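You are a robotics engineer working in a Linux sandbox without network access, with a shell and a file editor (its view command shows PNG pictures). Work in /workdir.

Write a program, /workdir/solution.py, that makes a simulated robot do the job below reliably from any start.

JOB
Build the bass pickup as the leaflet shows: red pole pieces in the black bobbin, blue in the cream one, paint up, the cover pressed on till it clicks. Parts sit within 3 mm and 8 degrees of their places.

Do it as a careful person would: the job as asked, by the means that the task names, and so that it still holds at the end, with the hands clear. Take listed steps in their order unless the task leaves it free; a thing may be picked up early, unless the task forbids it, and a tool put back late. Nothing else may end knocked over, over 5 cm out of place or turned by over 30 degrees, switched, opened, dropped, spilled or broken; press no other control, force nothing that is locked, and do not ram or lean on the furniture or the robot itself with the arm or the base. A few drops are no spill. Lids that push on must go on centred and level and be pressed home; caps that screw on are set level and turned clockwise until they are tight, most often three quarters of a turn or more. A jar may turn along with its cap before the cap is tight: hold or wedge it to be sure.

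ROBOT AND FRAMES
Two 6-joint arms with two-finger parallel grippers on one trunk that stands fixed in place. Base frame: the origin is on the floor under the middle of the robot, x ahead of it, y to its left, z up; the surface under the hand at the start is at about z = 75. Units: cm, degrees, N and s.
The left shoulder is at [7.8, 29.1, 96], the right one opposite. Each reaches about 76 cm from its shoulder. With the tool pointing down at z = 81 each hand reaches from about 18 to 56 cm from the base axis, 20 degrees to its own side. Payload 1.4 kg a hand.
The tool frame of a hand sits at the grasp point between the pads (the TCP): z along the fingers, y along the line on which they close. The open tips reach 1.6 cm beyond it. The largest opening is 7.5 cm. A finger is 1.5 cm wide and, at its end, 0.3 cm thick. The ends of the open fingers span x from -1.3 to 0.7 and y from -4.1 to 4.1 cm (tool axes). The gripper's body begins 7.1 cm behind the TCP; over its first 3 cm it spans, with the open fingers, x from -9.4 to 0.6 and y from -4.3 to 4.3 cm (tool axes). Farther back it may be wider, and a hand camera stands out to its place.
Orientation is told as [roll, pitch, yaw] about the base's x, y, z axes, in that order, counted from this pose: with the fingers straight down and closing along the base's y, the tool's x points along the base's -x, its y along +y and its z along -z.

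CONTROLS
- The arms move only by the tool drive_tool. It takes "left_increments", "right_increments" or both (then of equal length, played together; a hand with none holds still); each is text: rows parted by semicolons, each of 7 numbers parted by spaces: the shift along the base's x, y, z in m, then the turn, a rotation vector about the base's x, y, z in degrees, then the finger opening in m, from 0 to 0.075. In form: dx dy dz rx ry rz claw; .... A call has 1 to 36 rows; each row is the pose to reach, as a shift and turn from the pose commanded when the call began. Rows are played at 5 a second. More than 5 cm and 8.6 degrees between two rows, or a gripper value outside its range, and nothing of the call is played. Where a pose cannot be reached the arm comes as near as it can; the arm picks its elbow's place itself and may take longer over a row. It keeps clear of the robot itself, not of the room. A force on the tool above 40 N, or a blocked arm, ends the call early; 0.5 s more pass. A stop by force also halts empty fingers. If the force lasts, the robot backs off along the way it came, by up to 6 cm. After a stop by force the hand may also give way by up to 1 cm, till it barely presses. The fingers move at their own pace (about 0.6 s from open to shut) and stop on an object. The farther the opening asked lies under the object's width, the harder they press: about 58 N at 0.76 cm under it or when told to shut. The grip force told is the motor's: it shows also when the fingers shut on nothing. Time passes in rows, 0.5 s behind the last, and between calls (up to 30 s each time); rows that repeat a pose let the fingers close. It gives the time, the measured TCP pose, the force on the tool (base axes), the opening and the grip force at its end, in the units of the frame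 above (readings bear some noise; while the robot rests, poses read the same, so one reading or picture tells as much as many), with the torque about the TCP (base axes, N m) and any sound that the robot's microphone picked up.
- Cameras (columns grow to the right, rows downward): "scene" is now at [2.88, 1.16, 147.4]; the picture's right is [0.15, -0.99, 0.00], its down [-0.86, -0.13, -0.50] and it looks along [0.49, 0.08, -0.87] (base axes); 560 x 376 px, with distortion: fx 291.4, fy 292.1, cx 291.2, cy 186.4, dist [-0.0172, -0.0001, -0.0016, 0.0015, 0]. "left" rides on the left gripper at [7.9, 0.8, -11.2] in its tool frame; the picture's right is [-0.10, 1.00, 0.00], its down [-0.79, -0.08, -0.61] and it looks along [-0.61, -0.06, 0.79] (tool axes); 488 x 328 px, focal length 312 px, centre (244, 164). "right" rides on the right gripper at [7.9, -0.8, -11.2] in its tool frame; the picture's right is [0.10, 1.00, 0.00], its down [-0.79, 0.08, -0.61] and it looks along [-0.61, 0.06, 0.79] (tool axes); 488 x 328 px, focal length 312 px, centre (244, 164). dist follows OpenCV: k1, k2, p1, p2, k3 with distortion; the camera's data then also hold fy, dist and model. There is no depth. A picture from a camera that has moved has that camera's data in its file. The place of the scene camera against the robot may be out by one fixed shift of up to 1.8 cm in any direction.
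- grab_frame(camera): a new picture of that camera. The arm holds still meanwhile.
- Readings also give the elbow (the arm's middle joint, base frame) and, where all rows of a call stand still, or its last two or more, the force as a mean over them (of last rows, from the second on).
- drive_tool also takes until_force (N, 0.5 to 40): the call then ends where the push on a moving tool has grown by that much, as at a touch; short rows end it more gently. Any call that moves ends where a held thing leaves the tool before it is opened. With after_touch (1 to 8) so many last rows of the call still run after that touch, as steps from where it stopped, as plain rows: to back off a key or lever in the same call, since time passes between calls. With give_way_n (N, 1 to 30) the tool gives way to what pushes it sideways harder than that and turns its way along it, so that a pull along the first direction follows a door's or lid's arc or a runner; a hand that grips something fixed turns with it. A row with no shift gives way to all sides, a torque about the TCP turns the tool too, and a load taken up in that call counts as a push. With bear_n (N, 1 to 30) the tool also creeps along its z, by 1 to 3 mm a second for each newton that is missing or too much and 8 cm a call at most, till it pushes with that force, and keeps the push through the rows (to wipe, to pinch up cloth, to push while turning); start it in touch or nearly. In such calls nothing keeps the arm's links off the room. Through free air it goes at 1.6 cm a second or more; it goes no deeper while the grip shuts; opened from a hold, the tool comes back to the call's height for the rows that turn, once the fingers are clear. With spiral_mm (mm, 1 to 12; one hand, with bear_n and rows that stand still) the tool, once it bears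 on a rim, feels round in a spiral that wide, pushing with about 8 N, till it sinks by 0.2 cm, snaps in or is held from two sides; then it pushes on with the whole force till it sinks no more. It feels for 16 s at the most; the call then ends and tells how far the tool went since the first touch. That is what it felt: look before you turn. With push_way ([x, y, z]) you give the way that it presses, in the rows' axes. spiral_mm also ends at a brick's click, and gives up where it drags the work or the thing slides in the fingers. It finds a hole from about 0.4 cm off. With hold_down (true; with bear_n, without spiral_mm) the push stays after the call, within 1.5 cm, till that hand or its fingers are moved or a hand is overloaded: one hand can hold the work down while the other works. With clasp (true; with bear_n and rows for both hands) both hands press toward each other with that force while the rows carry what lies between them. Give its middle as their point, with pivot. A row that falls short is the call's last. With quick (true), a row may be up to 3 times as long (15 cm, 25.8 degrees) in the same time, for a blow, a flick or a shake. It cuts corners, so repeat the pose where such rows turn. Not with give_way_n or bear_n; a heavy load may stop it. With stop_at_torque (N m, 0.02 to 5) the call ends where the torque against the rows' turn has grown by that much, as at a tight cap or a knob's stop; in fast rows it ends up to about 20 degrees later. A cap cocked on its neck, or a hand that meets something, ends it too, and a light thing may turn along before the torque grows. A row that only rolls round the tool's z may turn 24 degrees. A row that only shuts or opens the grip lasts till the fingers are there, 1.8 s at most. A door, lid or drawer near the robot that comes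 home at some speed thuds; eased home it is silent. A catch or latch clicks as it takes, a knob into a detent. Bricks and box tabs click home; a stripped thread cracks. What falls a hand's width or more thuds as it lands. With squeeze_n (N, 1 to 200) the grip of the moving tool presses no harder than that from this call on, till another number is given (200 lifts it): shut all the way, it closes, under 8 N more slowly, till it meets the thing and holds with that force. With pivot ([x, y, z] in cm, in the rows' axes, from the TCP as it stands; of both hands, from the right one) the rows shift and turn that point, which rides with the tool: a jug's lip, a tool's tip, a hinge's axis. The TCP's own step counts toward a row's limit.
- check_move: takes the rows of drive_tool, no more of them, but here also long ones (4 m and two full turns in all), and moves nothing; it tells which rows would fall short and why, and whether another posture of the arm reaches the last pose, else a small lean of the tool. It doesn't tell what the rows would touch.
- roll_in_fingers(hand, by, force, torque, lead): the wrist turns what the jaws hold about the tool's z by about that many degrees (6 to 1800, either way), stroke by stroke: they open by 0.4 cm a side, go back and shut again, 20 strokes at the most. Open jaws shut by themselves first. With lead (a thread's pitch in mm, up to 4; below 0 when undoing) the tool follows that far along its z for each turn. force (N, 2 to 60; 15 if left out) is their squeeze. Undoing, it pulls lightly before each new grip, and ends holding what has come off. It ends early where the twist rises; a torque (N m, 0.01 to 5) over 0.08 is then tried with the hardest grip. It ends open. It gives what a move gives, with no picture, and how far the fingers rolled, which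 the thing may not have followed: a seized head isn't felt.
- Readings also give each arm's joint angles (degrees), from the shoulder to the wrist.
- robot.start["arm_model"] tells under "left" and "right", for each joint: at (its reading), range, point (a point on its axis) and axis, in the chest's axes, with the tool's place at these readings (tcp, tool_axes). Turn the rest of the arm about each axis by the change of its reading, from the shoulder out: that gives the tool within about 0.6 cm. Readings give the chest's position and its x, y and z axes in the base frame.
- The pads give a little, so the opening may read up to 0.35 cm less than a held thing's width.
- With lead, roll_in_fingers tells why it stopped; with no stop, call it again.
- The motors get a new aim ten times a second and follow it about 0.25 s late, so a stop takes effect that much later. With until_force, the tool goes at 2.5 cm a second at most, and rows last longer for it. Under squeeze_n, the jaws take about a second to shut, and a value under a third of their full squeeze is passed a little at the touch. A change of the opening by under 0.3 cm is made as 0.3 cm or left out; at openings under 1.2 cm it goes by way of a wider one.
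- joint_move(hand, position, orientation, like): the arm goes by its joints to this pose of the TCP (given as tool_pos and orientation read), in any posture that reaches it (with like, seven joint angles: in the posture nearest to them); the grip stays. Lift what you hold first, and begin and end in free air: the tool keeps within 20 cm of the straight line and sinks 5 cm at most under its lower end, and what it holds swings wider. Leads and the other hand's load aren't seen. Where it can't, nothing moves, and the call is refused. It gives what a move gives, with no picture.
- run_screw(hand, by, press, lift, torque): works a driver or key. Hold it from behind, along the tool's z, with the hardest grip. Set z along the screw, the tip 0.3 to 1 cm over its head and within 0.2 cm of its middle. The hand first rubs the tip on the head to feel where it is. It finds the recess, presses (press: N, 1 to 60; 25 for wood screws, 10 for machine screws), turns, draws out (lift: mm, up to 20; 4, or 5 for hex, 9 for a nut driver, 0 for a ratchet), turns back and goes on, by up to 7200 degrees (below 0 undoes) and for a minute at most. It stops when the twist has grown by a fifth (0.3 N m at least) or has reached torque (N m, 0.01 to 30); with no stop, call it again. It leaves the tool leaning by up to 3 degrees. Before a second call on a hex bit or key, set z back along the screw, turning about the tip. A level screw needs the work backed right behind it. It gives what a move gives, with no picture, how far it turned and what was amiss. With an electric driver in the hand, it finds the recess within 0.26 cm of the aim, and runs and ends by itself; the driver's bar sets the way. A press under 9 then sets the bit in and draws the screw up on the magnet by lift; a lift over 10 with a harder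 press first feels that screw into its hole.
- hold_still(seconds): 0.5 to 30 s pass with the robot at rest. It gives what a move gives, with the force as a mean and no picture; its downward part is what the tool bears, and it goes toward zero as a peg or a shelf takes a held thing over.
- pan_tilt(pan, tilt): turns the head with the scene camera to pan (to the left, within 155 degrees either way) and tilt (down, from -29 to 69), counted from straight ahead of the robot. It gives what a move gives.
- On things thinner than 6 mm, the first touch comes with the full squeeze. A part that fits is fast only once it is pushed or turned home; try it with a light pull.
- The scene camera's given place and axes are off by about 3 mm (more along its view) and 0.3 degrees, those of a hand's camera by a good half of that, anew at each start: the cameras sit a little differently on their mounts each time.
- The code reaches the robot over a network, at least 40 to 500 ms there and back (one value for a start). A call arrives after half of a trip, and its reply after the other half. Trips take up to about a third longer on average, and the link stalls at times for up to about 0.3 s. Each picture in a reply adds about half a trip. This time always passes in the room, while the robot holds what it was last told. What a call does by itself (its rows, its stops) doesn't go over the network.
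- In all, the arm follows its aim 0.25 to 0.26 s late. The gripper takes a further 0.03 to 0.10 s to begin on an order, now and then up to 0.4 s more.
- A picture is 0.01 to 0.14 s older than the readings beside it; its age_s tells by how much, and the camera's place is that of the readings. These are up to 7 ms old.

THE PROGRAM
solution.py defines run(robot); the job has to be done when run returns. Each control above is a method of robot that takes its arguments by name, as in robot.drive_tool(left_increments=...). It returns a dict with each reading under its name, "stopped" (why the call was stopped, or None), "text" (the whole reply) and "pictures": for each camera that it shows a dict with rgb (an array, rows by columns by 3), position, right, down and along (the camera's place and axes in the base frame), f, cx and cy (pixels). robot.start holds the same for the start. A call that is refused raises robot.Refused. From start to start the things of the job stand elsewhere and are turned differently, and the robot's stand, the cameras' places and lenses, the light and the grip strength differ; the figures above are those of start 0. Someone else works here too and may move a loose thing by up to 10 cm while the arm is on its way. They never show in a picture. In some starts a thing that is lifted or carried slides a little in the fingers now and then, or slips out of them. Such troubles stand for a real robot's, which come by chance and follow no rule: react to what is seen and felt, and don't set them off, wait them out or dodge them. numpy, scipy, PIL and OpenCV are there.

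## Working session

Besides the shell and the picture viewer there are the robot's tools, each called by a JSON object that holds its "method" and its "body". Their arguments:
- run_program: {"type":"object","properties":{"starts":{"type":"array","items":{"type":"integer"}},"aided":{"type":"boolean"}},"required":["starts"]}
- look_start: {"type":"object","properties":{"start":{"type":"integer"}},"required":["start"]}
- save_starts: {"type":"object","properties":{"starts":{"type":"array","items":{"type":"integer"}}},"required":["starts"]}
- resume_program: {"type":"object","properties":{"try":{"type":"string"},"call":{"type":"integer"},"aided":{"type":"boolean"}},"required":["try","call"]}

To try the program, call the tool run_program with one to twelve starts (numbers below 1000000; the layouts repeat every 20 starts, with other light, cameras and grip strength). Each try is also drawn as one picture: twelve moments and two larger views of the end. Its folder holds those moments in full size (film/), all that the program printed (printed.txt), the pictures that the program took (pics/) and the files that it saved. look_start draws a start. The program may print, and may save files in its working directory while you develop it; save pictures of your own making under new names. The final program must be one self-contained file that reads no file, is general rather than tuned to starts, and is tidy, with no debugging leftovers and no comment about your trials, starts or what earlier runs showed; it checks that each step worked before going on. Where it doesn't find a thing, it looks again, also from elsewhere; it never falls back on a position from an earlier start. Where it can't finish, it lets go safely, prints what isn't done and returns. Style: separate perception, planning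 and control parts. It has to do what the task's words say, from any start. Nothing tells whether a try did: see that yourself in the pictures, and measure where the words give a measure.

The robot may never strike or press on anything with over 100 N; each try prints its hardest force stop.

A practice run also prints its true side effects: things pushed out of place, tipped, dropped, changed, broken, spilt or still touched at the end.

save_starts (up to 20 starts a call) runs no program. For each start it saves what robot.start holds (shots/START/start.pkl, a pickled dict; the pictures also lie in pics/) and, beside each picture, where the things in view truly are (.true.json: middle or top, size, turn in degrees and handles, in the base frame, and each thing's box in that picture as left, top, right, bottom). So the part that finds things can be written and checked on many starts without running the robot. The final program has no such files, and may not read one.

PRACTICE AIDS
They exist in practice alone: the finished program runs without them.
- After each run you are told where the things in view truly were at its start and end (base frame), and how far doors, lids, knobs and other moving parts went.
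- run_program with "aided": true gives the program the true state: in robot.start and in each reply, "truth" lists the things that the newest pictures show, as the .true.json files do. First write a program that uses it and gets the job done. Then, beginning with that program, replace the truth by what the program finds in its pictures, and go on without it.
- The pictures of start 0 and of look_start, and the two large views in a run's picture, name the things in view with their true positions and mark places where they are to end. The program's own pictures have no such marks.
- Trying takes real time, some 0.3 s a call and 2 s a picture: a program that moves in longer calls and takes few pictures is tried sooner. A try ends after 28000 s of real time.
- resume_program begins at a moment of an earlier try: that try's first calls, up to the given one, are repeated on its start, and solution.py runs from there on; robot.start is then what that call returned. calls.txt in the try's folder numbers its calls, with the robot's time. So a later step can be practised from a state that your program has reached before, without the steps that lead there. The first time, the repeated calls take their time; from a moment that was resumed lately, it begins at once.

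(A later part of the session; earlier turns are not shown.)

```bash
cd /workdir && cp -r src bak/src_c5a && wc -l src/* && cat dev/build.sh && cat dev/rec.py && cat src/a_geometry.py src/b_shapes.py
```

```text
   154 src/a_geometry.py
   139 src/b_shapes.py
   241 src/c_vision.py
   174 src/d_calibration.py
   209 src/e_scene.py
   296 src/f_finding.py
   270 src/g_planning.py
   153 src/h_control.py
   172 src/i_workshop.py
   200 src/j_assembly.py
   135 src/k_job.py
  2143 total
#!/bin/bash
# build.sh [extra files]: development build with recorder;  R="run call" to resume
cd /workdir; cat src/*.py dev/rec.py "$@" > solution.py
if [ -n "$R" ]; then set -- $R; echo "RESUME=('$(basename $(ls -d runs/$1* | head -1))',$2)" >> solution.py; fi
python3 -m py_compile solution.py
import pickle,time as _time,traceback as _tb
np.set_printoptions(suppress=True,linewidth=170,precision=2)
ALL=False;LOG=[];QUIET=[0];NOTES=[]
def _pack(r):
    r=dict(r);r['pictures']={c:dict(p,rgb=cv2.imencode('.png',np.ascontiguousarray(p['rgb']))[1]) for c,p in (r.get('pictures') or {}).items()};return r
def _unpack(r):
    r=dict(r);r['pictures']={c:dict(p,rgb=cv2.imdecode(p['rgb'],1)) for c,p in r['pictures'].items()};return r
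class Rec:
    def __init__(s,robot):
        s._r=robot;s.start=robot.start;s.Refused=robot.Refused;s.truth={};s.old=[]
        if globals().get('RESUME'):
            st,old,_=pickle.load(open(f'/workdir/runs/{RESUME[0]}/log.pkl','rb'));s.start=_unpack(st);s.old=old[:RESUME[1]]
        s._note(s.start);QUIET[0]=len(s.old);s.off={}
        for side in SIDES: s.off[side]=[Pose(),Pose()]
    def _follow(s,k,which,r):
        for side in SIDES:
            t=k.get(side+'_increments')
            if t:
                a=np.array(t.split(';')[-1].split(),float);s.off[side][which]=s.off[side][which].nudged(np.r_[a[:3]*100,np.radians(a[3:6])])
                if 'commanded pose is now' in r['text']: s.off[side][which]=Pose()
    def _adjust(s,k):
        k=dict(k)
        for side in SIDES:
            t=k.get(side+'_increments')
            if t and s.off[side]:
                mine,true=s.off[side];rows=[]
                for row in t.split(';'):
                    a=np.array(row.split(),float);w=true.twist_to(mine.nudged(np.r_[a[:3]*100,np.radians(a[3:6])]))
                    rows.append(' '.join('%.6f'%v for v in (*w[:3]/100,*np.degrees(w[3:]),a[6])))
                k[side+'_increments']=';'.join(rows);s.off[side]=None
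        return k
    def _note(s,r):
        for t in r.get('truth') or []: s.truth[(t['name'],tuple(np.round(t['centre'])))]=t
    def __getattr__(s,n):
        f=getattr(s._r,n)
        def g(**k):
            if len(LOG)<len(s.old):
                m,kk,r=s.old[len(LOG)];LOG.append((m,kk,r))
                assert m==n,('diverged',len(LOG),m,n)
                for key in k:
                    if key.endswith('increments'):
                        a,b=[np.array(t.split(';')[-1].split(),float) for t in (k[key],kk[key])]
                        if np.abs(a-b)[:3].max()>5e-3: print('replay differs at',len(LOG),a-b)
                if isinstance(r,tuple): raise s.Refused(r[1])
                s._follow(k,0,r);s._follow(kk,1,r)
                r=_unpack(r);s._note(r);return r
            if s.old: k=s._adjust(k)
            try: r=f(**k)
            except s.Refused as e: LOG.append((n,k,('refused',str(e))));raise
            LOG.append((n,k,_pack(r)));s._note(r);return r
        return g
def extra(r): return [l for l in r['text'].split('\n') if not l.startswith(('time','left_','right_','chest','left joints','right joints'))]
def _plain(o):
    if isinstance(o,Calibration): return dict(state=o.state.copy(),cov=o.covariance.copy(),mounts={k:a.mount.p.copy() for k,a in o.arms.items()})
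    if isinstance(o,Scene): return [(p.kind,p.colour,p.pose.R.copy(),p.pose.p.copy(),p.fitted) for p in o.parts]
    if isinstance(o,Pose): return (o.R.copy(),o.p.copy())
    return o
def note(*a): NOTES.append((len(LOG),[_plain(o) for o in a]))
def say(*a):
    if len(LOG)>=QUIET[0]: print('[%d]'%len(LOG),*[np.round(x,2) if isinstance(x,(np.ndarray,float)) else x for x in a])
_run=globals().get('run')
def run(robot):
    R=Rec(robot)
    try: globals().get('experiment',_run)(R)
    except Exception: _tb.print_exc(file=__import__('sys').stdout)
    finally:
        with open('log.pkl','wb') as f: pickle.dump((_pack(R.start),LOG,NOTES),f)
_print=print
def print(*a,**k):
    if a and str(a[0]).startswith('Beginning'): _print('[%d]'%len(LOG),*a,[l.name for l in _tb.extract_tb(__import__('sys').exc_info()[2])])
    else: _print(*a,**k)
def tw(t): return np.round(np.r_[t[:3]*10,np.degrees(t[3:])],1)
import contextlib
import copy
import functools
import itertools
import re
from dataclasses import dataclass

import cv2
import numpy as np
from scipy import ndimage, optimize
from scipy.spatial.transform import Rotation


class Trouble(Exception):
    """A step could not be done as planned."""


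# ======================================================================================
# Geometry
# ======================================================================================

EX, EY, EZ = np.eye(3)
TOOL_DOWN = np.diag([-1.0, 1.0, -1.0])


def unit(v):
    return np.asarray(v, float) / np.linalg.norm(v)


def turn(vector):
    """Rotation matrix of a rotation vector (radians)."""
    return cv2.Rodrigues(np.asarray(vector, float))[0]


def turn_of(matrix):
    """Rotation vector (radians) of a rotation matrix."""
    return Rotation.from_matrix(matrix).as_rotvec()


def about(axis, degrees):
    return turn(np.asarray(axis) * np.radians(degrees))


def angle_between(a, b):
    return np.degrees(np.arccos(np.clip(unit(a) @ unit(b), -1, 1)))


def turn_onto(a, b):
    """The smallest rotation that takes direction a to direction b."""
    axis = np.cross(unit(a), unit(b))
    size = np.linalg.norm(axis)
    if size < 1e-9:
        return np.eye(3) if np.dot(a, b) > 0 else about(unit(np.cross(a, [0.3, 0.5, 0.8])), 180)
    return about(axis / size, angle_between(a, b))


def tool_axes(yaw=0.0, pitch=0.0, roll=0.0):
    """Axes of a downward tool; with a negative pitch the fingers lean away from the camera."""
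    return about(EZ, yaw) @ about(EY, pitch) @ about(EX, roll) @ TOOL_DOWN


class Pose:
    """A rigid placement: axes R and origin p."""

    def __init__(self, R=None, p=(0, 0, 0)):
        self.R = np.eye(3) if R is None else R
        self.p = np.asarray(p, float)

    def __call__(self, points):
        return np.asarray(points, float) @ self.R.T + self.p

    def __matmul__(self, other):
        return Pose(self.R @ other.R, self(other.p))

    @property
    def inv(self):
        return Pose(self.R.T, -self.p @ self.R)

    def shifted(self, shift):
        return Pose(self.R, self.p + shift)

    def nudged(self, twist):
        """Shifted by twist[:3] and turned about its own origin by twist[3:] (outer axes)."""
        return Pose(turn(twist[3:]) @ self.R, self.p + twist[:3])

    def twist_to(self, other):
        return np.r_[other.p - self.p, turn_of(other.R @ self.R.T)]


def box_corners(low, high):
    return np.array([[x, y, z] for x in (low[0], high[0]) for y in (low[1], high[1])
                     for z in (low[2], high[2])], float)


class Chain:
    """Kinematics of one arm, from the robot's own arm model."""

    MOVING = [0, 1, 3, 4, 5, 6]
    STRAIGHT_ELBOW = np.radians(13.8)

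    def __init__(self, start, side):
        model = start["arm_model"][side]
        chest = np.asarray(start["chest position"], float)
        self.q0 = np.radians(model["at"])[self.MOVING]
        self.low, self.high = np.radians(model["range"])[self.MOVING].T
        self.low[2] = self.STRAIGHT_ELBOW
        self.points = np.array(model["point"])[self.MOVING] + chest
        self.axes = np.array([unit(a) for a in np.array(model["axis"])[self.MOVING]])
        axes = Rotation.from_matrix(np.transpose(model["tool_axes"])).as_matrix()
        self.tool0 = Pose(axes, model["tcp"] + chest)

    def frames(self, q):
        """The tool's pose, and a point on and the direction of each joint's axis."""
        link, points, axes = Pose(), [], []
        for point, axis, change in zip(self.points, self.axes, q - self.q0):
            points.append(link(point))
            axes.append(link.R @ axis)
            R = turn(axis * change)
            link = link @ Pose(R, point - R @ point)
        return link @ self.tool0, np.array(points), np.array(axes)

    def pose(self, q):
        return self.frames(q)[0]

    def jacobian(self, q):
        tool, points, axes = self.frames(q)
        return tool, np.vstack([np.cross(axes, tool.p - points).T, axes.T])

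    def solve(self, goal, seed=None):
        """Joint angles that put the tool at goal, or None."""
        q = self.seed(goal) if seed is None else np.array(seed)
        scale = np.array([1, 1, 1, 20, 20, 20.0])
        for _ in range(25):
            tool, J = self.jacobian(q)
            error = tool.twist_to(goal) * scale
            size = np.linalg.norm(error)
            if size < 1e-3:
                return q
            J = J * scale[:, None]
            step = np.linalg.solve(J.T @ J + min(1.0, size) * np.eye(6), J.T @ error)
            q = q + step * min(1.0, 0.5 / np.abs(step).max())
            q[2] = max(q[2], self.STRAIGHT_ELBOW + 0.03)
        return None

    def seed(self, goal):
        reach = goal.p - self.points[0]
        azimuth = np.arctan2(reach[1], reach[0]) * self.axes[0][2]
        return np.r_[azimuth, np.radians([35, 80, 60, 90, 0])]

    def margin(self, q):
        """Degrees to the nearest end of a joint's range."""
        return np.degrees(min((q - self.low).min(), (self.high - q).min()))


# ======================================================================================
# Shapes of the parts (cm). A part's origin is the middle of its top face, its y runs
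# along its length; the board's origin is on its top face, under the baseplate's middle.
# ======================================================================================

class Edges:
    """Sample points on edges, each with its direction. An edge of a wall also has the wall's
    outward direction and `drop`, the wall's height: positive at its top, negative at its foot."""

    def __init__(self, points, tangents, outward=0.0, drop=0.0):
        self.points = np.asarray(points, float)
        self.tangents = np.broadcast_to(tangents, self.points.shape)
        self.outward = np.broadcast_to(outward, self.points.shape)
        self.drop = np.broadcast_to(drop, len(self.points))

    def __len__(self):
        return len(self.points)

    def __add__(self, other):
        return Edges(*(np.concatenate(pair) for pair in zip(self.fields(), other.fields())))

    def __radd__(self, zero):
        return self

    def __getitem__(self, keep):
        return Edges(*(field[keep] for field in self.fields()))

    def fields(self):
        return self.points, self.tangents, self.outward, self.drop

    def placed(self, pose):
        return Edges(pose(self.points), self.tangents @ pose.R.T, self.outward @ pose.R.T, self.drop)


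def line(a, b, spacing, outward=0.0, drop=0.0):
    a, b = np.asarray(a, float), np.asarray(b, float)
    count = max(1, int(round(np.linalg.norm(b - a) / spacing)))
    along = (np.arange(count)[:, None] + 0.5) / count
    return Edges(a + along * (b - a), unit(b - a), outward, drop)


def rectangle(middle, half, spacing, drop):
    corners = [np.add(middle, [sx * half[0], sy * half[1], 0])
               for sx, sy in ((1, -1), (1, 1), (-1, 1), (-1, -1))]
    return sum(line(a, b, spacing, np.cross(unit(b - a), EZ), drop)
               for a, b in zip(corners, corners[1:] + corners[:1]))


def slab(top, half, spacing, height):
    """The upper and lower edges of a block."""
    return rectangle(top, half, spacing, height) + rectangle(top - height * EZ, half, spacing, -height)


def circle(middle, radius, count):
    angle = np.arange(count) * 2 * np.pi / count
    radial = np.c_[np.cos(angle), np.sin(angle), np.zeros(count)]
    return Edges(np.add(middle, radius * radial), np.cross(EZ, radial))


TABLE_Z = 75.0
BOARD_HALF, BOARD_THICK = (10.5, 26.0), 1.0
RACK_AT = [(-5.8, 16.5), (-5.8, -16.5)]
RACK_HALF, RACK_TOP, RACK_PITCH, RACK_BORE = (1.1, 6.8), 0.8, 3.6, 0.48
PLATE_HALF, PLATE_TOP, TAB_HALF, TAB_END = (2.7, 5.0), 0.3, 0.7, 6.4
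PIN_X, PIN_Y, PIN_TOP, SEAT = 1.2, 4.15, 1.8, 0.2
BOBBIN_HALF, BOBBIN_HIGH, FLANGE = (1.15, 4.6), 1.2, 0.17
BORE_Y, BORE_RADIUS, PIN_HOLE_RADIUS = 1.9 * np.array([-1.5, -0.5, 0.5, 1.5]), 0.5, 0.215
COVER_HALF, COVER_HIGH, COVER_BORE = (2.6, 4.85), 2.1, 0.55
POLE_RADIUS, POLE_LONG, PAINT_LONG = 0.47, 2.1, 1.21


def board_edges():
    edges = slab((0, 0, 0), BOARD_HALF, 0.8, BOARD_THICK)
    for x, y in RACK_AT:
        edges += slab((x, y, RACK_TOP), RACK_HALF, 0.5, RACK_TOP)
        for k in (-1.5, -0.5, 0.5, 1.5):
            edges += circle((x, y + k * RACK_PITCH, RACK_TOP), RACK_BORE, 8)
    return edges


def plate_edges():
    plate, tabs = (rectangle((0, 0, PLATE_TOP), half, 0.2, 0) + rectangle((0, 0, 0), half, 0.4, -PLATE_TOP)
                   for half in (PLATE_HALF, (TAB_HALF, TAB_END)))
    return (plate[np.abs(plate.points[:, 0]) > TAB_HALF + 0.1]
            + tabs[np.abs(tabs.points[:, 1]) > PLATE_HALF[1] + 0.15])


def bobbin_edges():
    edges = rectangle((0, 0, 0), BOBBIN_HALF, 0.2, FLANGE)
    edges += rectangle((0, 0, -FLANGE), BOBBIN_HALF, 0.3, 2 * FLANGE - BOBBIN_HIGH)
    edges += rectangle((0, 0, FLANGE - BOBBIN_HIGH), BOBBIN_HALF, 0.4, -FLANGE)
    edges += rectangle((0, 0, -BOBBIN_HIGH), BOBBIN_HALF, 0.4, -BOBBIN_HIGH)
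    edges += sum(circle((0, y, 0), BORE_RADIUS, 20) for y in BORE_Y)
    return edges + sum(circle((0, y, 0), PIN_HOLE_RADIUS, 10) for y in (-PIN_Y, PIN_Y))


def cover_edges():
    edges = slab((0, 0, 0), COVER_HALF, 0.25, COVER_HIGH)
    return edges + sum(circle((x, y, 0), COVER_BORE, 14) for x in (-PIN_X, PIN_X) for y in BORE_Y)


def pole_edges(eye):
    """The outline of a pole piece, and the end of its paint, as seen from a point in its own frame."""
    bearing = np.arctan2(eye[1], eye[0])
    half = np.arccos(min(1.0, POLE_RADIUS / max(np.hypot(*eye[:2]), 1e-6)))
    edges = 0
    for depth, bevel, behind, count in ((0.025, 0.05, eye[2] > 0, 40), (PAINT_LONG, 0, False, 56),
                                        (POLE_LONG - 0.025, 0.05, eye[2] < -POLE_LONG, 20)):
        rim = circle((0, 0, -depth), POLE_RADIUS - bevel, count)
        edges += rim[rim.points[:, :2] @ unit(eye[:2]) * (-1 if behind else 1) > 0.1]
    for angle in (bearing - half, bearing + half):
        top = POLE_RADIUS * np.array([np.cos(angle), np.sin(angle), 0])
        edges += line(top - 0.1 * EZ, top - PAINT_LONG * EZ, 0.1)
        edges += line(top - PAINT_LONG * EZ, top - (POLE_LONG - 0.1) * EZ, 0.2)
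    return edges


PLATE_EDGES, BOBBIN_EDGES, COVER_EDGES = plate_edges(), bobbin_edges(), cover_edges()
BOARD_EDGES = board_edges() + PLATE_EDGES

# One finger in the tool frame, with y counted outward from its gripping face.
TIP = np.array([0.1, 0.0, 1.6])
FINGER = dict(near=(0.62, 0.0, 1.6), near_out=(0.62, 0.26, 1.6), far=(-0.45, 0.0, 1.6),
              knee=(0.62, 0.74, -1.07), shoulder=(0.62, 2.09, -4.3), heel=(-4.9, 0.18, -3.5),
              root=(0.62, 2.7, -5.4), root_top=(0.62, 2.7, -7.1), back=(-8.5, 0.3, -7.1))
CAMERA_AT = {"left": (7.88, 0.77, -11.24), "right": (7.88, -0.77, -11.24)}


def finger_points(names, sign, opening):
    return np.array([FINGER[n] for n in names]) * [1, sign, 1] + [0, sign * opening / 2, 0]


def finger_edges(opening):
    pairs = [("near", "near_out", 0.09), ("near_out", "knee", 0.2), ("knee", "shoulder", 0.3),
             ("near", "far", 0.3), ("far", "heel", 0.6)]
    return sum(line(*finger_points(pair[:2], sign, opening), pair[2])
               for sign in (1, -1) for pair in pairs)
```

```bash
cd /workdir && cat src/c_vision.py src/d_calibration.py
```

```text
# ======================================================================================
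# Perception: pictures and edge fitting
# ======================================================================================

def camera_pose(data):
    axes = np.column_stack([data["right"], data["down"], data["along"]])
    return Pose(Rotation.from_matrix(axes).as_matrix(), data["position"])


def sample(image, pixels):
    """Bilinear values of an image at pixels (..., 2)."""
    flat = np.asarray(pixels, np.float32).reshape(-1, pixels.shape[-2], 2)
    values = cv2.remap(image, flat[..., 0], flat[..., 1], cv2.INTER_LINEAR)
    return values.reshape(pixels.shape[:-1] + image.shape[2:])


def white_balance(rgb):
    """Channel gains that make the commonest colour of the lighter pixels grey."""
    colours = rgb[::4, ::4].reshape(-1, 3) + 1
    light = colours[(colours.mean(1) > np.median(colours.mean(1))) & (colours.max(1) < 250)]
    if len(light) < 50:
        return np.ones(3, np.float32)
    return np.median(light.mean(1, keepdims=True) / light, 0)


DIRECTIONS = 12


class Picture:
    """A hand camera's picture. `camera` is the best estimate of where it was taken from."""

    def __init__(self, data):
        self.rgb = np.asarray(data["rgb"], np.float32)
        self.focal = data["f"]
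        self.centre = np.array([data["cx"], data["cy"]]) - 0.5
        self.camera = camera_pose(data)
        self.smooth = cv2.GaussianBlur(self.rgb, (0, 0), 0.7)
        self.slopes = [cv2.Sobel(self.smooth, cv2.CV_32F, *d, scale=1 / 8) for d in ((1, 0), (0, 1))]
        self.level = cv2.GaussianBlur(self.rgb.mean(2), (0, 0), 2.0) + 25
        self.clear = np.zeros(self.rgb.shape[:2], np.uint8)
        self.clear[3:-3, 3:-3] = 1
        self.balanced = self.smooth * white_balance(self.smooth)
        self.maps, self.paints = [], {}

    def pixels(self, points):
        """Pixels of points given in the camera's frame."""
        return points[..., :2] / np.maximum(points[..., 2:], 0.5) * self.focal + self.centre

    def project(self, points):
        return self.pixels(self.camera.inv(points))

    def rays(self, pixels):
        flat = (np.asarray(pixels, float) - self.centre) / self.focal
        return np.concatenate([flat, np.ones(flat.shape[:-1] + (1,))], -1) @ self.camera.R.T

    def on_level(self, pixels, z):
        """Where the rays through pixels meet the level plane at height z."""
        rays = self.rays(pixels)
        return self.camera.p + rays * (z - self.camera.p[2]) / np.minimum(rays[..., 2:], -0.02)

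    def without(self, solids, margin=2):
        """A copy in which convex solids (points in the camera's frame) are masked out."""
        masked = copy.copy(self)
        masked.clear = self.clear.copy()
        for solid in solids:
            if solid[:, 2].min() > 1.0:
                hull = cv2.convexHull(np.round(self.pixels(solid)).astype(np.int32))
                cv2.fillConvexPoly(masked.clear, hull, 0)
                if margin:
                    cv2.polylines(masked.clear, [hull], True, 0, 2 * margin)
        return masked

    def hiding(self, solids, margin=1):
        """A copy in which solids (given in the board's frame) are masked out."""
        return self.without([self.camera.inv(solid.outline()) for solid in solids], margin)

    def shows(self, pixels):
        """Which pixels lie inside the picture and are not masked."""
        rows, cols = self.clear.shape
        at = np.round(pixels).astype(int)
        return self.clear[np.clip(at[..., 1], 0, rows - 1), np.clip(at[..., 0], 0, cols - 1)] > 0

    def layout(self, edges, seen, border=0):
        """Pixels and normals of edges whose frame is at `seen` in the camera's, and which of
        them are in view and not blurred into the foot of their wall."""
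        points = seen(edges.points)
        pixels = self.pixels(points)
        along = self.pixels(points + 0.01 * edges.tangents @ seen.R.T) - pixels
        normals = along[:, ::-1] * [1, -1] / (np.linalg.norm(along, axis=1)[:, None] + 1e-9)
        below = self.pixels(points - edges.drop[:, None] * seen.R[:, 2]) - pixels
        wall = np.abs((below * normals).sum(1))
        facing = (edges.outward @ seen.R.T * points).sum(1) < 0
        distinct = np.where(facing, (wall > 2.2) | (edges.drop == 0), edges.drop >= 0)
        inside = (np.abs(pixels - self.centre) < self.centre + border).all(1) if border else self.shows(pixels)
        return pixels, normals, distinct & inside & (points[:, 2] > 2)

    def contrast(self, pixels, normals):
        """Colour slope across edges, and the share of it that runs along them."""
        gx, gy = (sample(s, pixels) for s in self.slopes)
        across = gx * normals[..., :1] + gy * normals[..., 1:]
        along = gy * normals[..., :1] - gx * normals[..., 1:]
        return np.sqrt((across ** 2).mean(-1)), np.sqrt((along ** 2).mean(-1))

    def find_edges(self, pixels, normals, reach):
        """Offsets along the normals of the three clearest edges within reach (nan if none)."""
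        steps = np.arange(-reach - 1, reach + 1.01, 0.5)
        probes = pixels[:, None] + steps[None, :, None] * normals[:, None]
        across, along = self.contrast(probes, normals[:, None])
        left, mid, right = across[:, :-2], across[:, 1:-1], across[:, 2:]
        strength = (across / np.maximum(sample(self.level, probes), 1))[:, 1:-1]
        peak = (mid > left) & (mid >= right) & (mid > 1.3 * along[:, 1:-1]) & (strength > 0.018)
        strength = np.where(peak & self.shows(probes[:, 1:-1]), strength, 0)
        strength[strength < 0.3 * strength.max(1, keepdims=True)] = 0
        best = np.argsort(-strength, 1)[:, :3]
        offsets = steps[1:-1] + 0.25 * (left - right) / np.minimum(left - 2 * mid + right, -1e-6)
        offsets[strength == 0] = np.nan
        return np.take_along_axis(offsets, best, 1)

    def paint(self, colour):
        """How clearly each pixel shows red or blue paint (0 to 1)."""
        if colour not in self.paints:
            red, green, blue = np.moveaxis(self.balanced, 2, 0)
            if colour == "red":
                chroma, full = red - green - 2.5 * np.maximum(green - blue, 0), red
            else:
                chroma, full = blue - np.maximum(red, green - 0.3 * (blue - red)), blue
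            self.paints[colour] = np.clip((chroma / (np.minimum(full, 130) + 15) - 0.14) / 0.16, 0, 1)
        return self.paints[colour] * self.clear

    def gradient(self):
        """Size and direction of the steepest change of colour at each pixel."""
        gx, gy = self.slopes
        xx, xy, yy = (gx * gx).mean(2), (gx * gy).mean(2), (gy * gy).mean(2)
        return np.sqrt(xx + yy), np.arctan2(2 * xy, xx - yy) / 2

    def edge_points(self):
        """Pixels on clear edges, and the direction in which each edge runs."""
        size, direction = self.gradient()
        strong = (size > 0.04 * self.level) & (size > 0.85 * cv2.dilate(size, np.ones((3, 3))))
        rows, cols = np.nonzero(strong & (self.clear > 0))
        return np.c_[cols, rows], np.c_[-np.sin(direction[rows, cols]), np.cos(direction[rows, cols])]

    def edge_maps(self):
        """For each of the edge directions, how near each pixel is to a clear edge (0 to 1)."""
        if not self.maps:
            size, direction = self.gradient()
            ridge = size > 0.75 * cv2.dilate(size, np.ones((3, 3)))
            strength = np.clip((size / self.level - 0.008) / 0.025, 0, 1) * ridge
            for k in range(DIRECTIONS):
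                agreement = np.clip((np.cos(2 * direction - 2 * np.pi * k / DIRECTIONS) - 0.6) / 0.3, 0, 1)
                near = cv2.dilate(strength * agreement, np.ones((3, 3)))
                self.maps.append((255 * cv2.GaussianBlur(near, (0, 0), 0.8)).astype(np.uint8))
            self.maps[:] = [np.array(self.maps)]
        return self.maps[0]

    def support(self, pixels, normals):
        """How much speaks for edges at pixels (..., n, 2) with these normals."""
        bins = np.round(np.arctan2(normals[..., 1], normals[..., 0]) / np.pi * DIRECTIONS).astype(int) % DIRECTIONS
        cols, rows = np.moveaxis(np.clip(np.round(pixels), 0, np.array(self.clear.shape[::-1]) - 1).astype(int), -1, 0)
        return ((self.edge_maps()[bins, rows, cols] / np.float32(255) - 0.35) * self.clear[rows, cols]).sum(-1)


class Fit:
    """Result of an edge fit: parameters, their information, and how well the edges matched."""

    def __init__(self, x, information, matched, shown):
        self.x, self.information, self.matched, self.shown = x, information, matched, shown
        self.share = matched / max(shown, 1)


EDGE_NOISE = 1.0


def fit_edges(views, information, reaches, guess=None):
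    """Finds the parameters x (prior: zero, with the given information) that lay edges on what
    pictures show. Each view is (picture, edges, place): place(x) gives the pose of the edges'
    frame in the camera's. The search narrows through the reaches (pixels)."""
    x = np.zeros(len(information)) if guess is None else guess
    total, matched, shown = information, 0, 0
    for reach in reaches:
        rows, offsets = [], []
        for picture, edges, place in views:
            seen = place(x)
            pixels, normals, usable = picture.layout(edges, seen)
            if not usable.any():
                continue
            points, pixels, normals = edges.points[usable], pixels[usable], normals[usable]
            offsets.append(picture.find_edges(pixels, normals, reach))
            moved = [picture.pixels(place(x + 1e-4 * e)(points)) for e in np.eye(len(x))]
            rows.append((((np.array(moved) - pixels) * normals).sum(2) / 1e-4).T)
        if not rows:
            break
        J, offsets = np.vstack(rows), np.nan_to_num(np.vstack(offsets), nan=1e3)
        step = np.zeros(len(x))
        for width in np.geomspace(reach, max(0.7, reach / 4), 5):
            gaps = offsets - (J @ step)[:, None]
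            gap = np.take_along_axis(gaps, np.abs(gaps).argmin(1)[:, None], 1)[:, 0]
            weight = 1 / (1 + (gap / width) ** 2) ** 2 / EDGE_NOISE ** 2
            total = information + J.T @ (J * weight[:, None])
            step += np.linalg.solve(total, J.T @ (weight * gap) - information @ (x + step))
        x = x + step
        matched, shown = int((np.abs(gap) < 0.9).sum()), len(gap)
    return Fit(x, total, matched, shown)


def search_edges(view, information, count=3):
    """The best few distinct parameter guesses within the prior's reach, for one view."""
    picture, edges, place = view
    zero = np.zeros(len(information))
    pixels, normals, usable = picture.layout(edges, place(zero), border=30)
    if usable.sum() < 6:
        return [zero]
    keep = np.flatnonzero(usable)[::1 + usable.sum() // 220]
    points, pixels, normals = edges.points[keep], pixels[keep], normals[keep]
    root = np.linalg.cholesky(np.linalg.inv(information))
    flows = np.array([picture.pixels(place(1e-3 * column)(points)) - pixels for column in root.T]) / 1e-3
    basis, sizes, _ = np.linalg.svd(flows.reshape(len(zero), -1) / np.sqrt(len(keep)), full_matrices=False)
    basis, sizes = basis[:, :4], sizes[:4] + 1e-6
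    step = 2.0
    while np.prod(2 * np.round(3.3 * sizes / step) + 1) > 30000:
        step *= 1.1
    ranges = [np.arange(-n, n + 1) * step / size for size, n in zip(sizes, np.round(3.3 * sizes / step))]
    grid = np.stack(np.meshgrid(*ranges), -1).reshape(-1, len(sizes))
    grid = grid[(grid ** 2).sum(1) < 15]
    flows = (basis.T @ flows.reshape(len(zero), -1)).astype(np.float32)
    moved = (grid.astype(np.float32) @ flows).reshape(len(grid), -1, 2) + pixels.astype(np.float32)
    scores = picture.support(moved, normals) - 0.5 * (grid ** 2).sum(1)
    guesses = []
    while len(guesses) < count and scores.max() > -1e6:
        best = grid[scores.argmax()]
        guesses.append(root @ basis @ best)
        scores[np.linalg.norm((grid - best) * sizes, axis=1) < 2 * step] = -1e9
    return guesses


def track_edges(view, information):
    """The best fit of one view anywhere within the prior's reach."""
    fits = [fit_edges([view], information, (4, 3, 2), guess) for guess in search_edges(view, information)]
    return max(fits, key=lambda fit: fit.matched - 0.35 * fit.shown - 1.5 * fit.x @ information @ fit.x)


# ======================================================================================
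# Perception: where the hands truly are
# ======================================================================================

SIDES = ("left", "right")


class ArmModel:
    """Turns an arm's readings into the true pose of its hand and camera.

    Its 12 parameters are six joint offsets, the sag of three joints under gravity, and a turn
    of the camera on its mount. The camera's place on the hand is measured from the fingers."""

    SPREAD = np.radians([1.0, 1.5, 1.5, 2.0, 2.0, 2.0, 1.0, 1.0, 1.0, 0.2, 0.2, 0.2])
    PLAY = np.radians([0.35, 0.25, 0.25, 0.35, 0.4, 0.35])

    def __init__(self, start, side):
        self.side = side
        self.chain = Chain(start, side)
        self.read_mount = self.chain.tool0.inv @ camera_pose(start["pictures"][side])
        self.mount = Pose(self.read_mount.R, CAMERA_AT[side])
        self.params = np.zeros(len(self.SPREAD))

    def loads(self, q):
        """Gravity's lever on the three joints that carry the arm, each about 1 at full stretch."""
        tool, points, axes = self.chain.frames(q)
        masses = np.array([(points[1] + points[2]) / 2, (points[2] + points[3]) / 2,
                           (points[4] + tool.p) / 2])
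        levers = [np.cross(masses[j - 1:] - points[j], -EZ).sum(0) @ axes[j] for j in (1, 2, 3)]
        return np.array(levers) / [100, 40, 10]

    def errors(self, loads, params=None):
        params = self.params if params is None else params
        return params[:6] + np.r_[0, loads * params[6:9], 0, 0]

    def camera_on_hand(self, params=None):
        """The mount, turned about the finger tips so that these keep their place in the picture."""
        R = turn((self.params if params is None else params)[9:])
        return Pose(R, TIP - R @ TIP) @ self.mount

    def hand(self, q, play=0.0):
        """True pose of the hand at joint readings q."""
        return self.chain.pose(q + self.errors(self.loads(q)) + play)

    def readings_for(self, goal, seed=None, play=0.0):
        """Joint readings at which the hand truly is at goal, or None."""
        q = self.chain.solve(goal, seed)
        return None if q is None else q - self.errors(self.loads(q)) - play

    def fingers(self, opening):
        """The fingers and the gripper's body as convex solids in the camera's frame."""
        groups = [("near", "near_out", "far", "knee", "heel", "back"),
                  ("knee", "shoulder", "root", "root_top", "heel", "back")]
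        solids = [finger_points(g, sign, opening) for g in groups for sign in (1, -1)]
        solids.append(box_corners((-1.0, -7.5, -8.0), (0.8, 7.5, -5.6)))
        return [self.mount.inv(solid) for solid in solids]

    def measure_mount(self, pictures, opening):
        """Finds the camera's place on the hand from the outline of the open fingers."""
        edges = finger_edges(opening)
        views = [(p, edges, lambda x: self.mount.shifted(x).inv) for p in pictures]
        fit = fit_edges(views, np.eye(3) / 0.3 ** 2, (12, 6, 3, 2))
        self.mount = self.mount.shifted(fit.x)
        return fit


class Calibration:
    """Kalman filter over both arms' parameters and the board's place (x, y, z, yaw), fed by the
    edges of the board, its racks and the baseplate in each picture."""

    def __init__(self, start):
        self.arms = {side: ArmModel(start, side) for side in SIDES}
        self.state = np.zeros(28)
        self.state[26] = TABLE_Z + BOARD_THICK
        spread = np.r_[ArmModel.SPREAD, ArmModel.SPREAD, 30, 30, 0.3, 0.3]
        self.covariance = np.diag(spread ** 2)

    @staticmethod
    def board_at(state):
        return Pose(turn(EZ * state[-1]), state[-4:-1])

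    @property
    def board(self):
        return self.board_at(self.state)

    @staticmethod
    def indices(side):
        return np.r_[12 * SIDES.index(side) + np.arange(12), 24:28]

    def prior(self, side):
        """Information on one arm's parameters, the board's place and the play of the joints."""
        own = self.indices(side)
        information = np.diag(np.r_[np.zeros(16), ArmModel.PLAY ** -2])
        information[:16, :16] = np.linalg.inv(self.covariance[np.ix_(own, own)])
        return information

    def viewer(self, side, q):
        """The board as the camera sees it, as a function of changes to what prior() covers."""
        arm, base = self.arms[side], self.state[self.indices(side)]
        loads = arm.loads(q)

        def place(x):
            state = base + x[:16]
            hand = arm.chain.pose(q + arm.errors(loads, state[:12]) + x[16:])
            return (hand @ arm.camera_on_hand(state[:12])).inv @ self.board_at(state)
        return place

    def update(self, side, change, information):
        """Takes over the result of a fit that began from prior(side)."""
        own = self.indices(side)
        before = self.covariance[np.ix_(own, own)]
        gain = self.covariance[:, own] @ np.linalg.inv(before)
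        self.state = self.state + gain @ change[:16]
        self.covariance = self.covariance - gain @ (before - np.linalg.inv(information)[:16, :16]) @ gain.T
        for name, arm in self.arms.items():
            arm.params = self.state[self.indices(name)[:12]]

    def match(self, side, picture, q, guess):
        """Fits the board's edges in a picture, beginning from a guess of the changes."""
        return fit_edges([(picture, BOARD_EDGES, self.viewer(side, q))], self.prior(side), (10, 6, 3, 2, 2), guess)

    def observe(self, side, picture, q, landmarks, learn):
        """Finds landmarks in a picture, learns from a good match, and gives the fit its camera."""
        place = self.viewer(side, q)
        fit = track_edges((picture, landmarks, place), self.prior(side))
        fit.good = fit.share > 0.6 and fit.matched >= 15
        fit.camera = place(fit.x).inv
        if learn and fit.share > 0.7 and fit.matched >= 60:
            self.update(side, fit.x, fit.information)
        return fit

    def guesses(self, side, picture, q):
        """Changes that would lay one of the model's racks on a wooden strip in the picture."""
        place, prior = self.viewer(side, q), self.prior(side)
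        for outline in wooden_strips(picture):
            for x, y in RACK_AT:
                corners = np.array([[x + sx * RACK_HALF[0], y + sy * RACK_HALF[1], RACK_TOP]
                                    for sx, sy in STRIP_CORNERS])
                change = np.zeros(len(prior))
                change[12:14] = (picture.on_level(outline, self.board.p[2] + RACK_TOP)
                                 - self.board(corners)).mean(0)[:2]
                for _ in range(4):
                    now = picture.pixels(place(change)(corners)).ravel()
                    J = np.array([picture.pixels(place(change + 1e-4 * e)(corners)).ravel() - now
                                  for e in np.eye(len(prior))]).T / 1e-4 / 2.5
                    change += np.linalg.solve(prior + J.T @ J,
                                              J.T @ (outline.ravel() - now) / 2.5 - prior @ change)
                if change @ prior @ change < 40:
                    yield change


STRIP_CORNERS = ((1, 1), (1, -1), (-1, -1), (-1, 1))


def wooden_strips(picture):
    """Pixel corners of yellow strips that have the size of a rack."""
    red, green, blue = np.moveaxis(picture.balanced, 2, 0)
    yellowness = (red - blue) / (red + 10) * (green > 0.6 * red) * (picture.clear > 0)
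    level = TABLE_Z + BOARD_THICK + RACK_TOP
    found = []
    for threshold in (0.2, 0.28, 0.14, 0.38, 0.09):
        mask = cv2.morphologyEx((yellowness > threshold).astype(np.uint8), cv2.MORPH_OPEN, np.ones((5, 5)))
        for contour in cv2.findContours(mask, cv2.RETR_EXTERNAL, cv2.CHAIN_APPROX_NONE)[0]:
            box = cv2.minAreaRect(picture.on_level(contour[:, 0], level)[:, :2].astype(np.float32))
            width, length = sorted(box[1])
            known = any(np.hypot(*np.subtract(box[0], middle)) < 1 for middle in found)
            if not known and abs(length / (2 * RACK_HALF[1]) - 1) < 0.15 and 1.7 < width < 3.6:
                corners = cv2.boxPoints(box)
                order = [np.argmax((corners - box[0]) @ [sx * 6, sy]) for sx, sy in STRIP_CORNERS]
                if len(set(order)) == 4:
                    found.append(box[0])
                    yield picture.project(np.c_[corners[order], np.full(4, level)])
```

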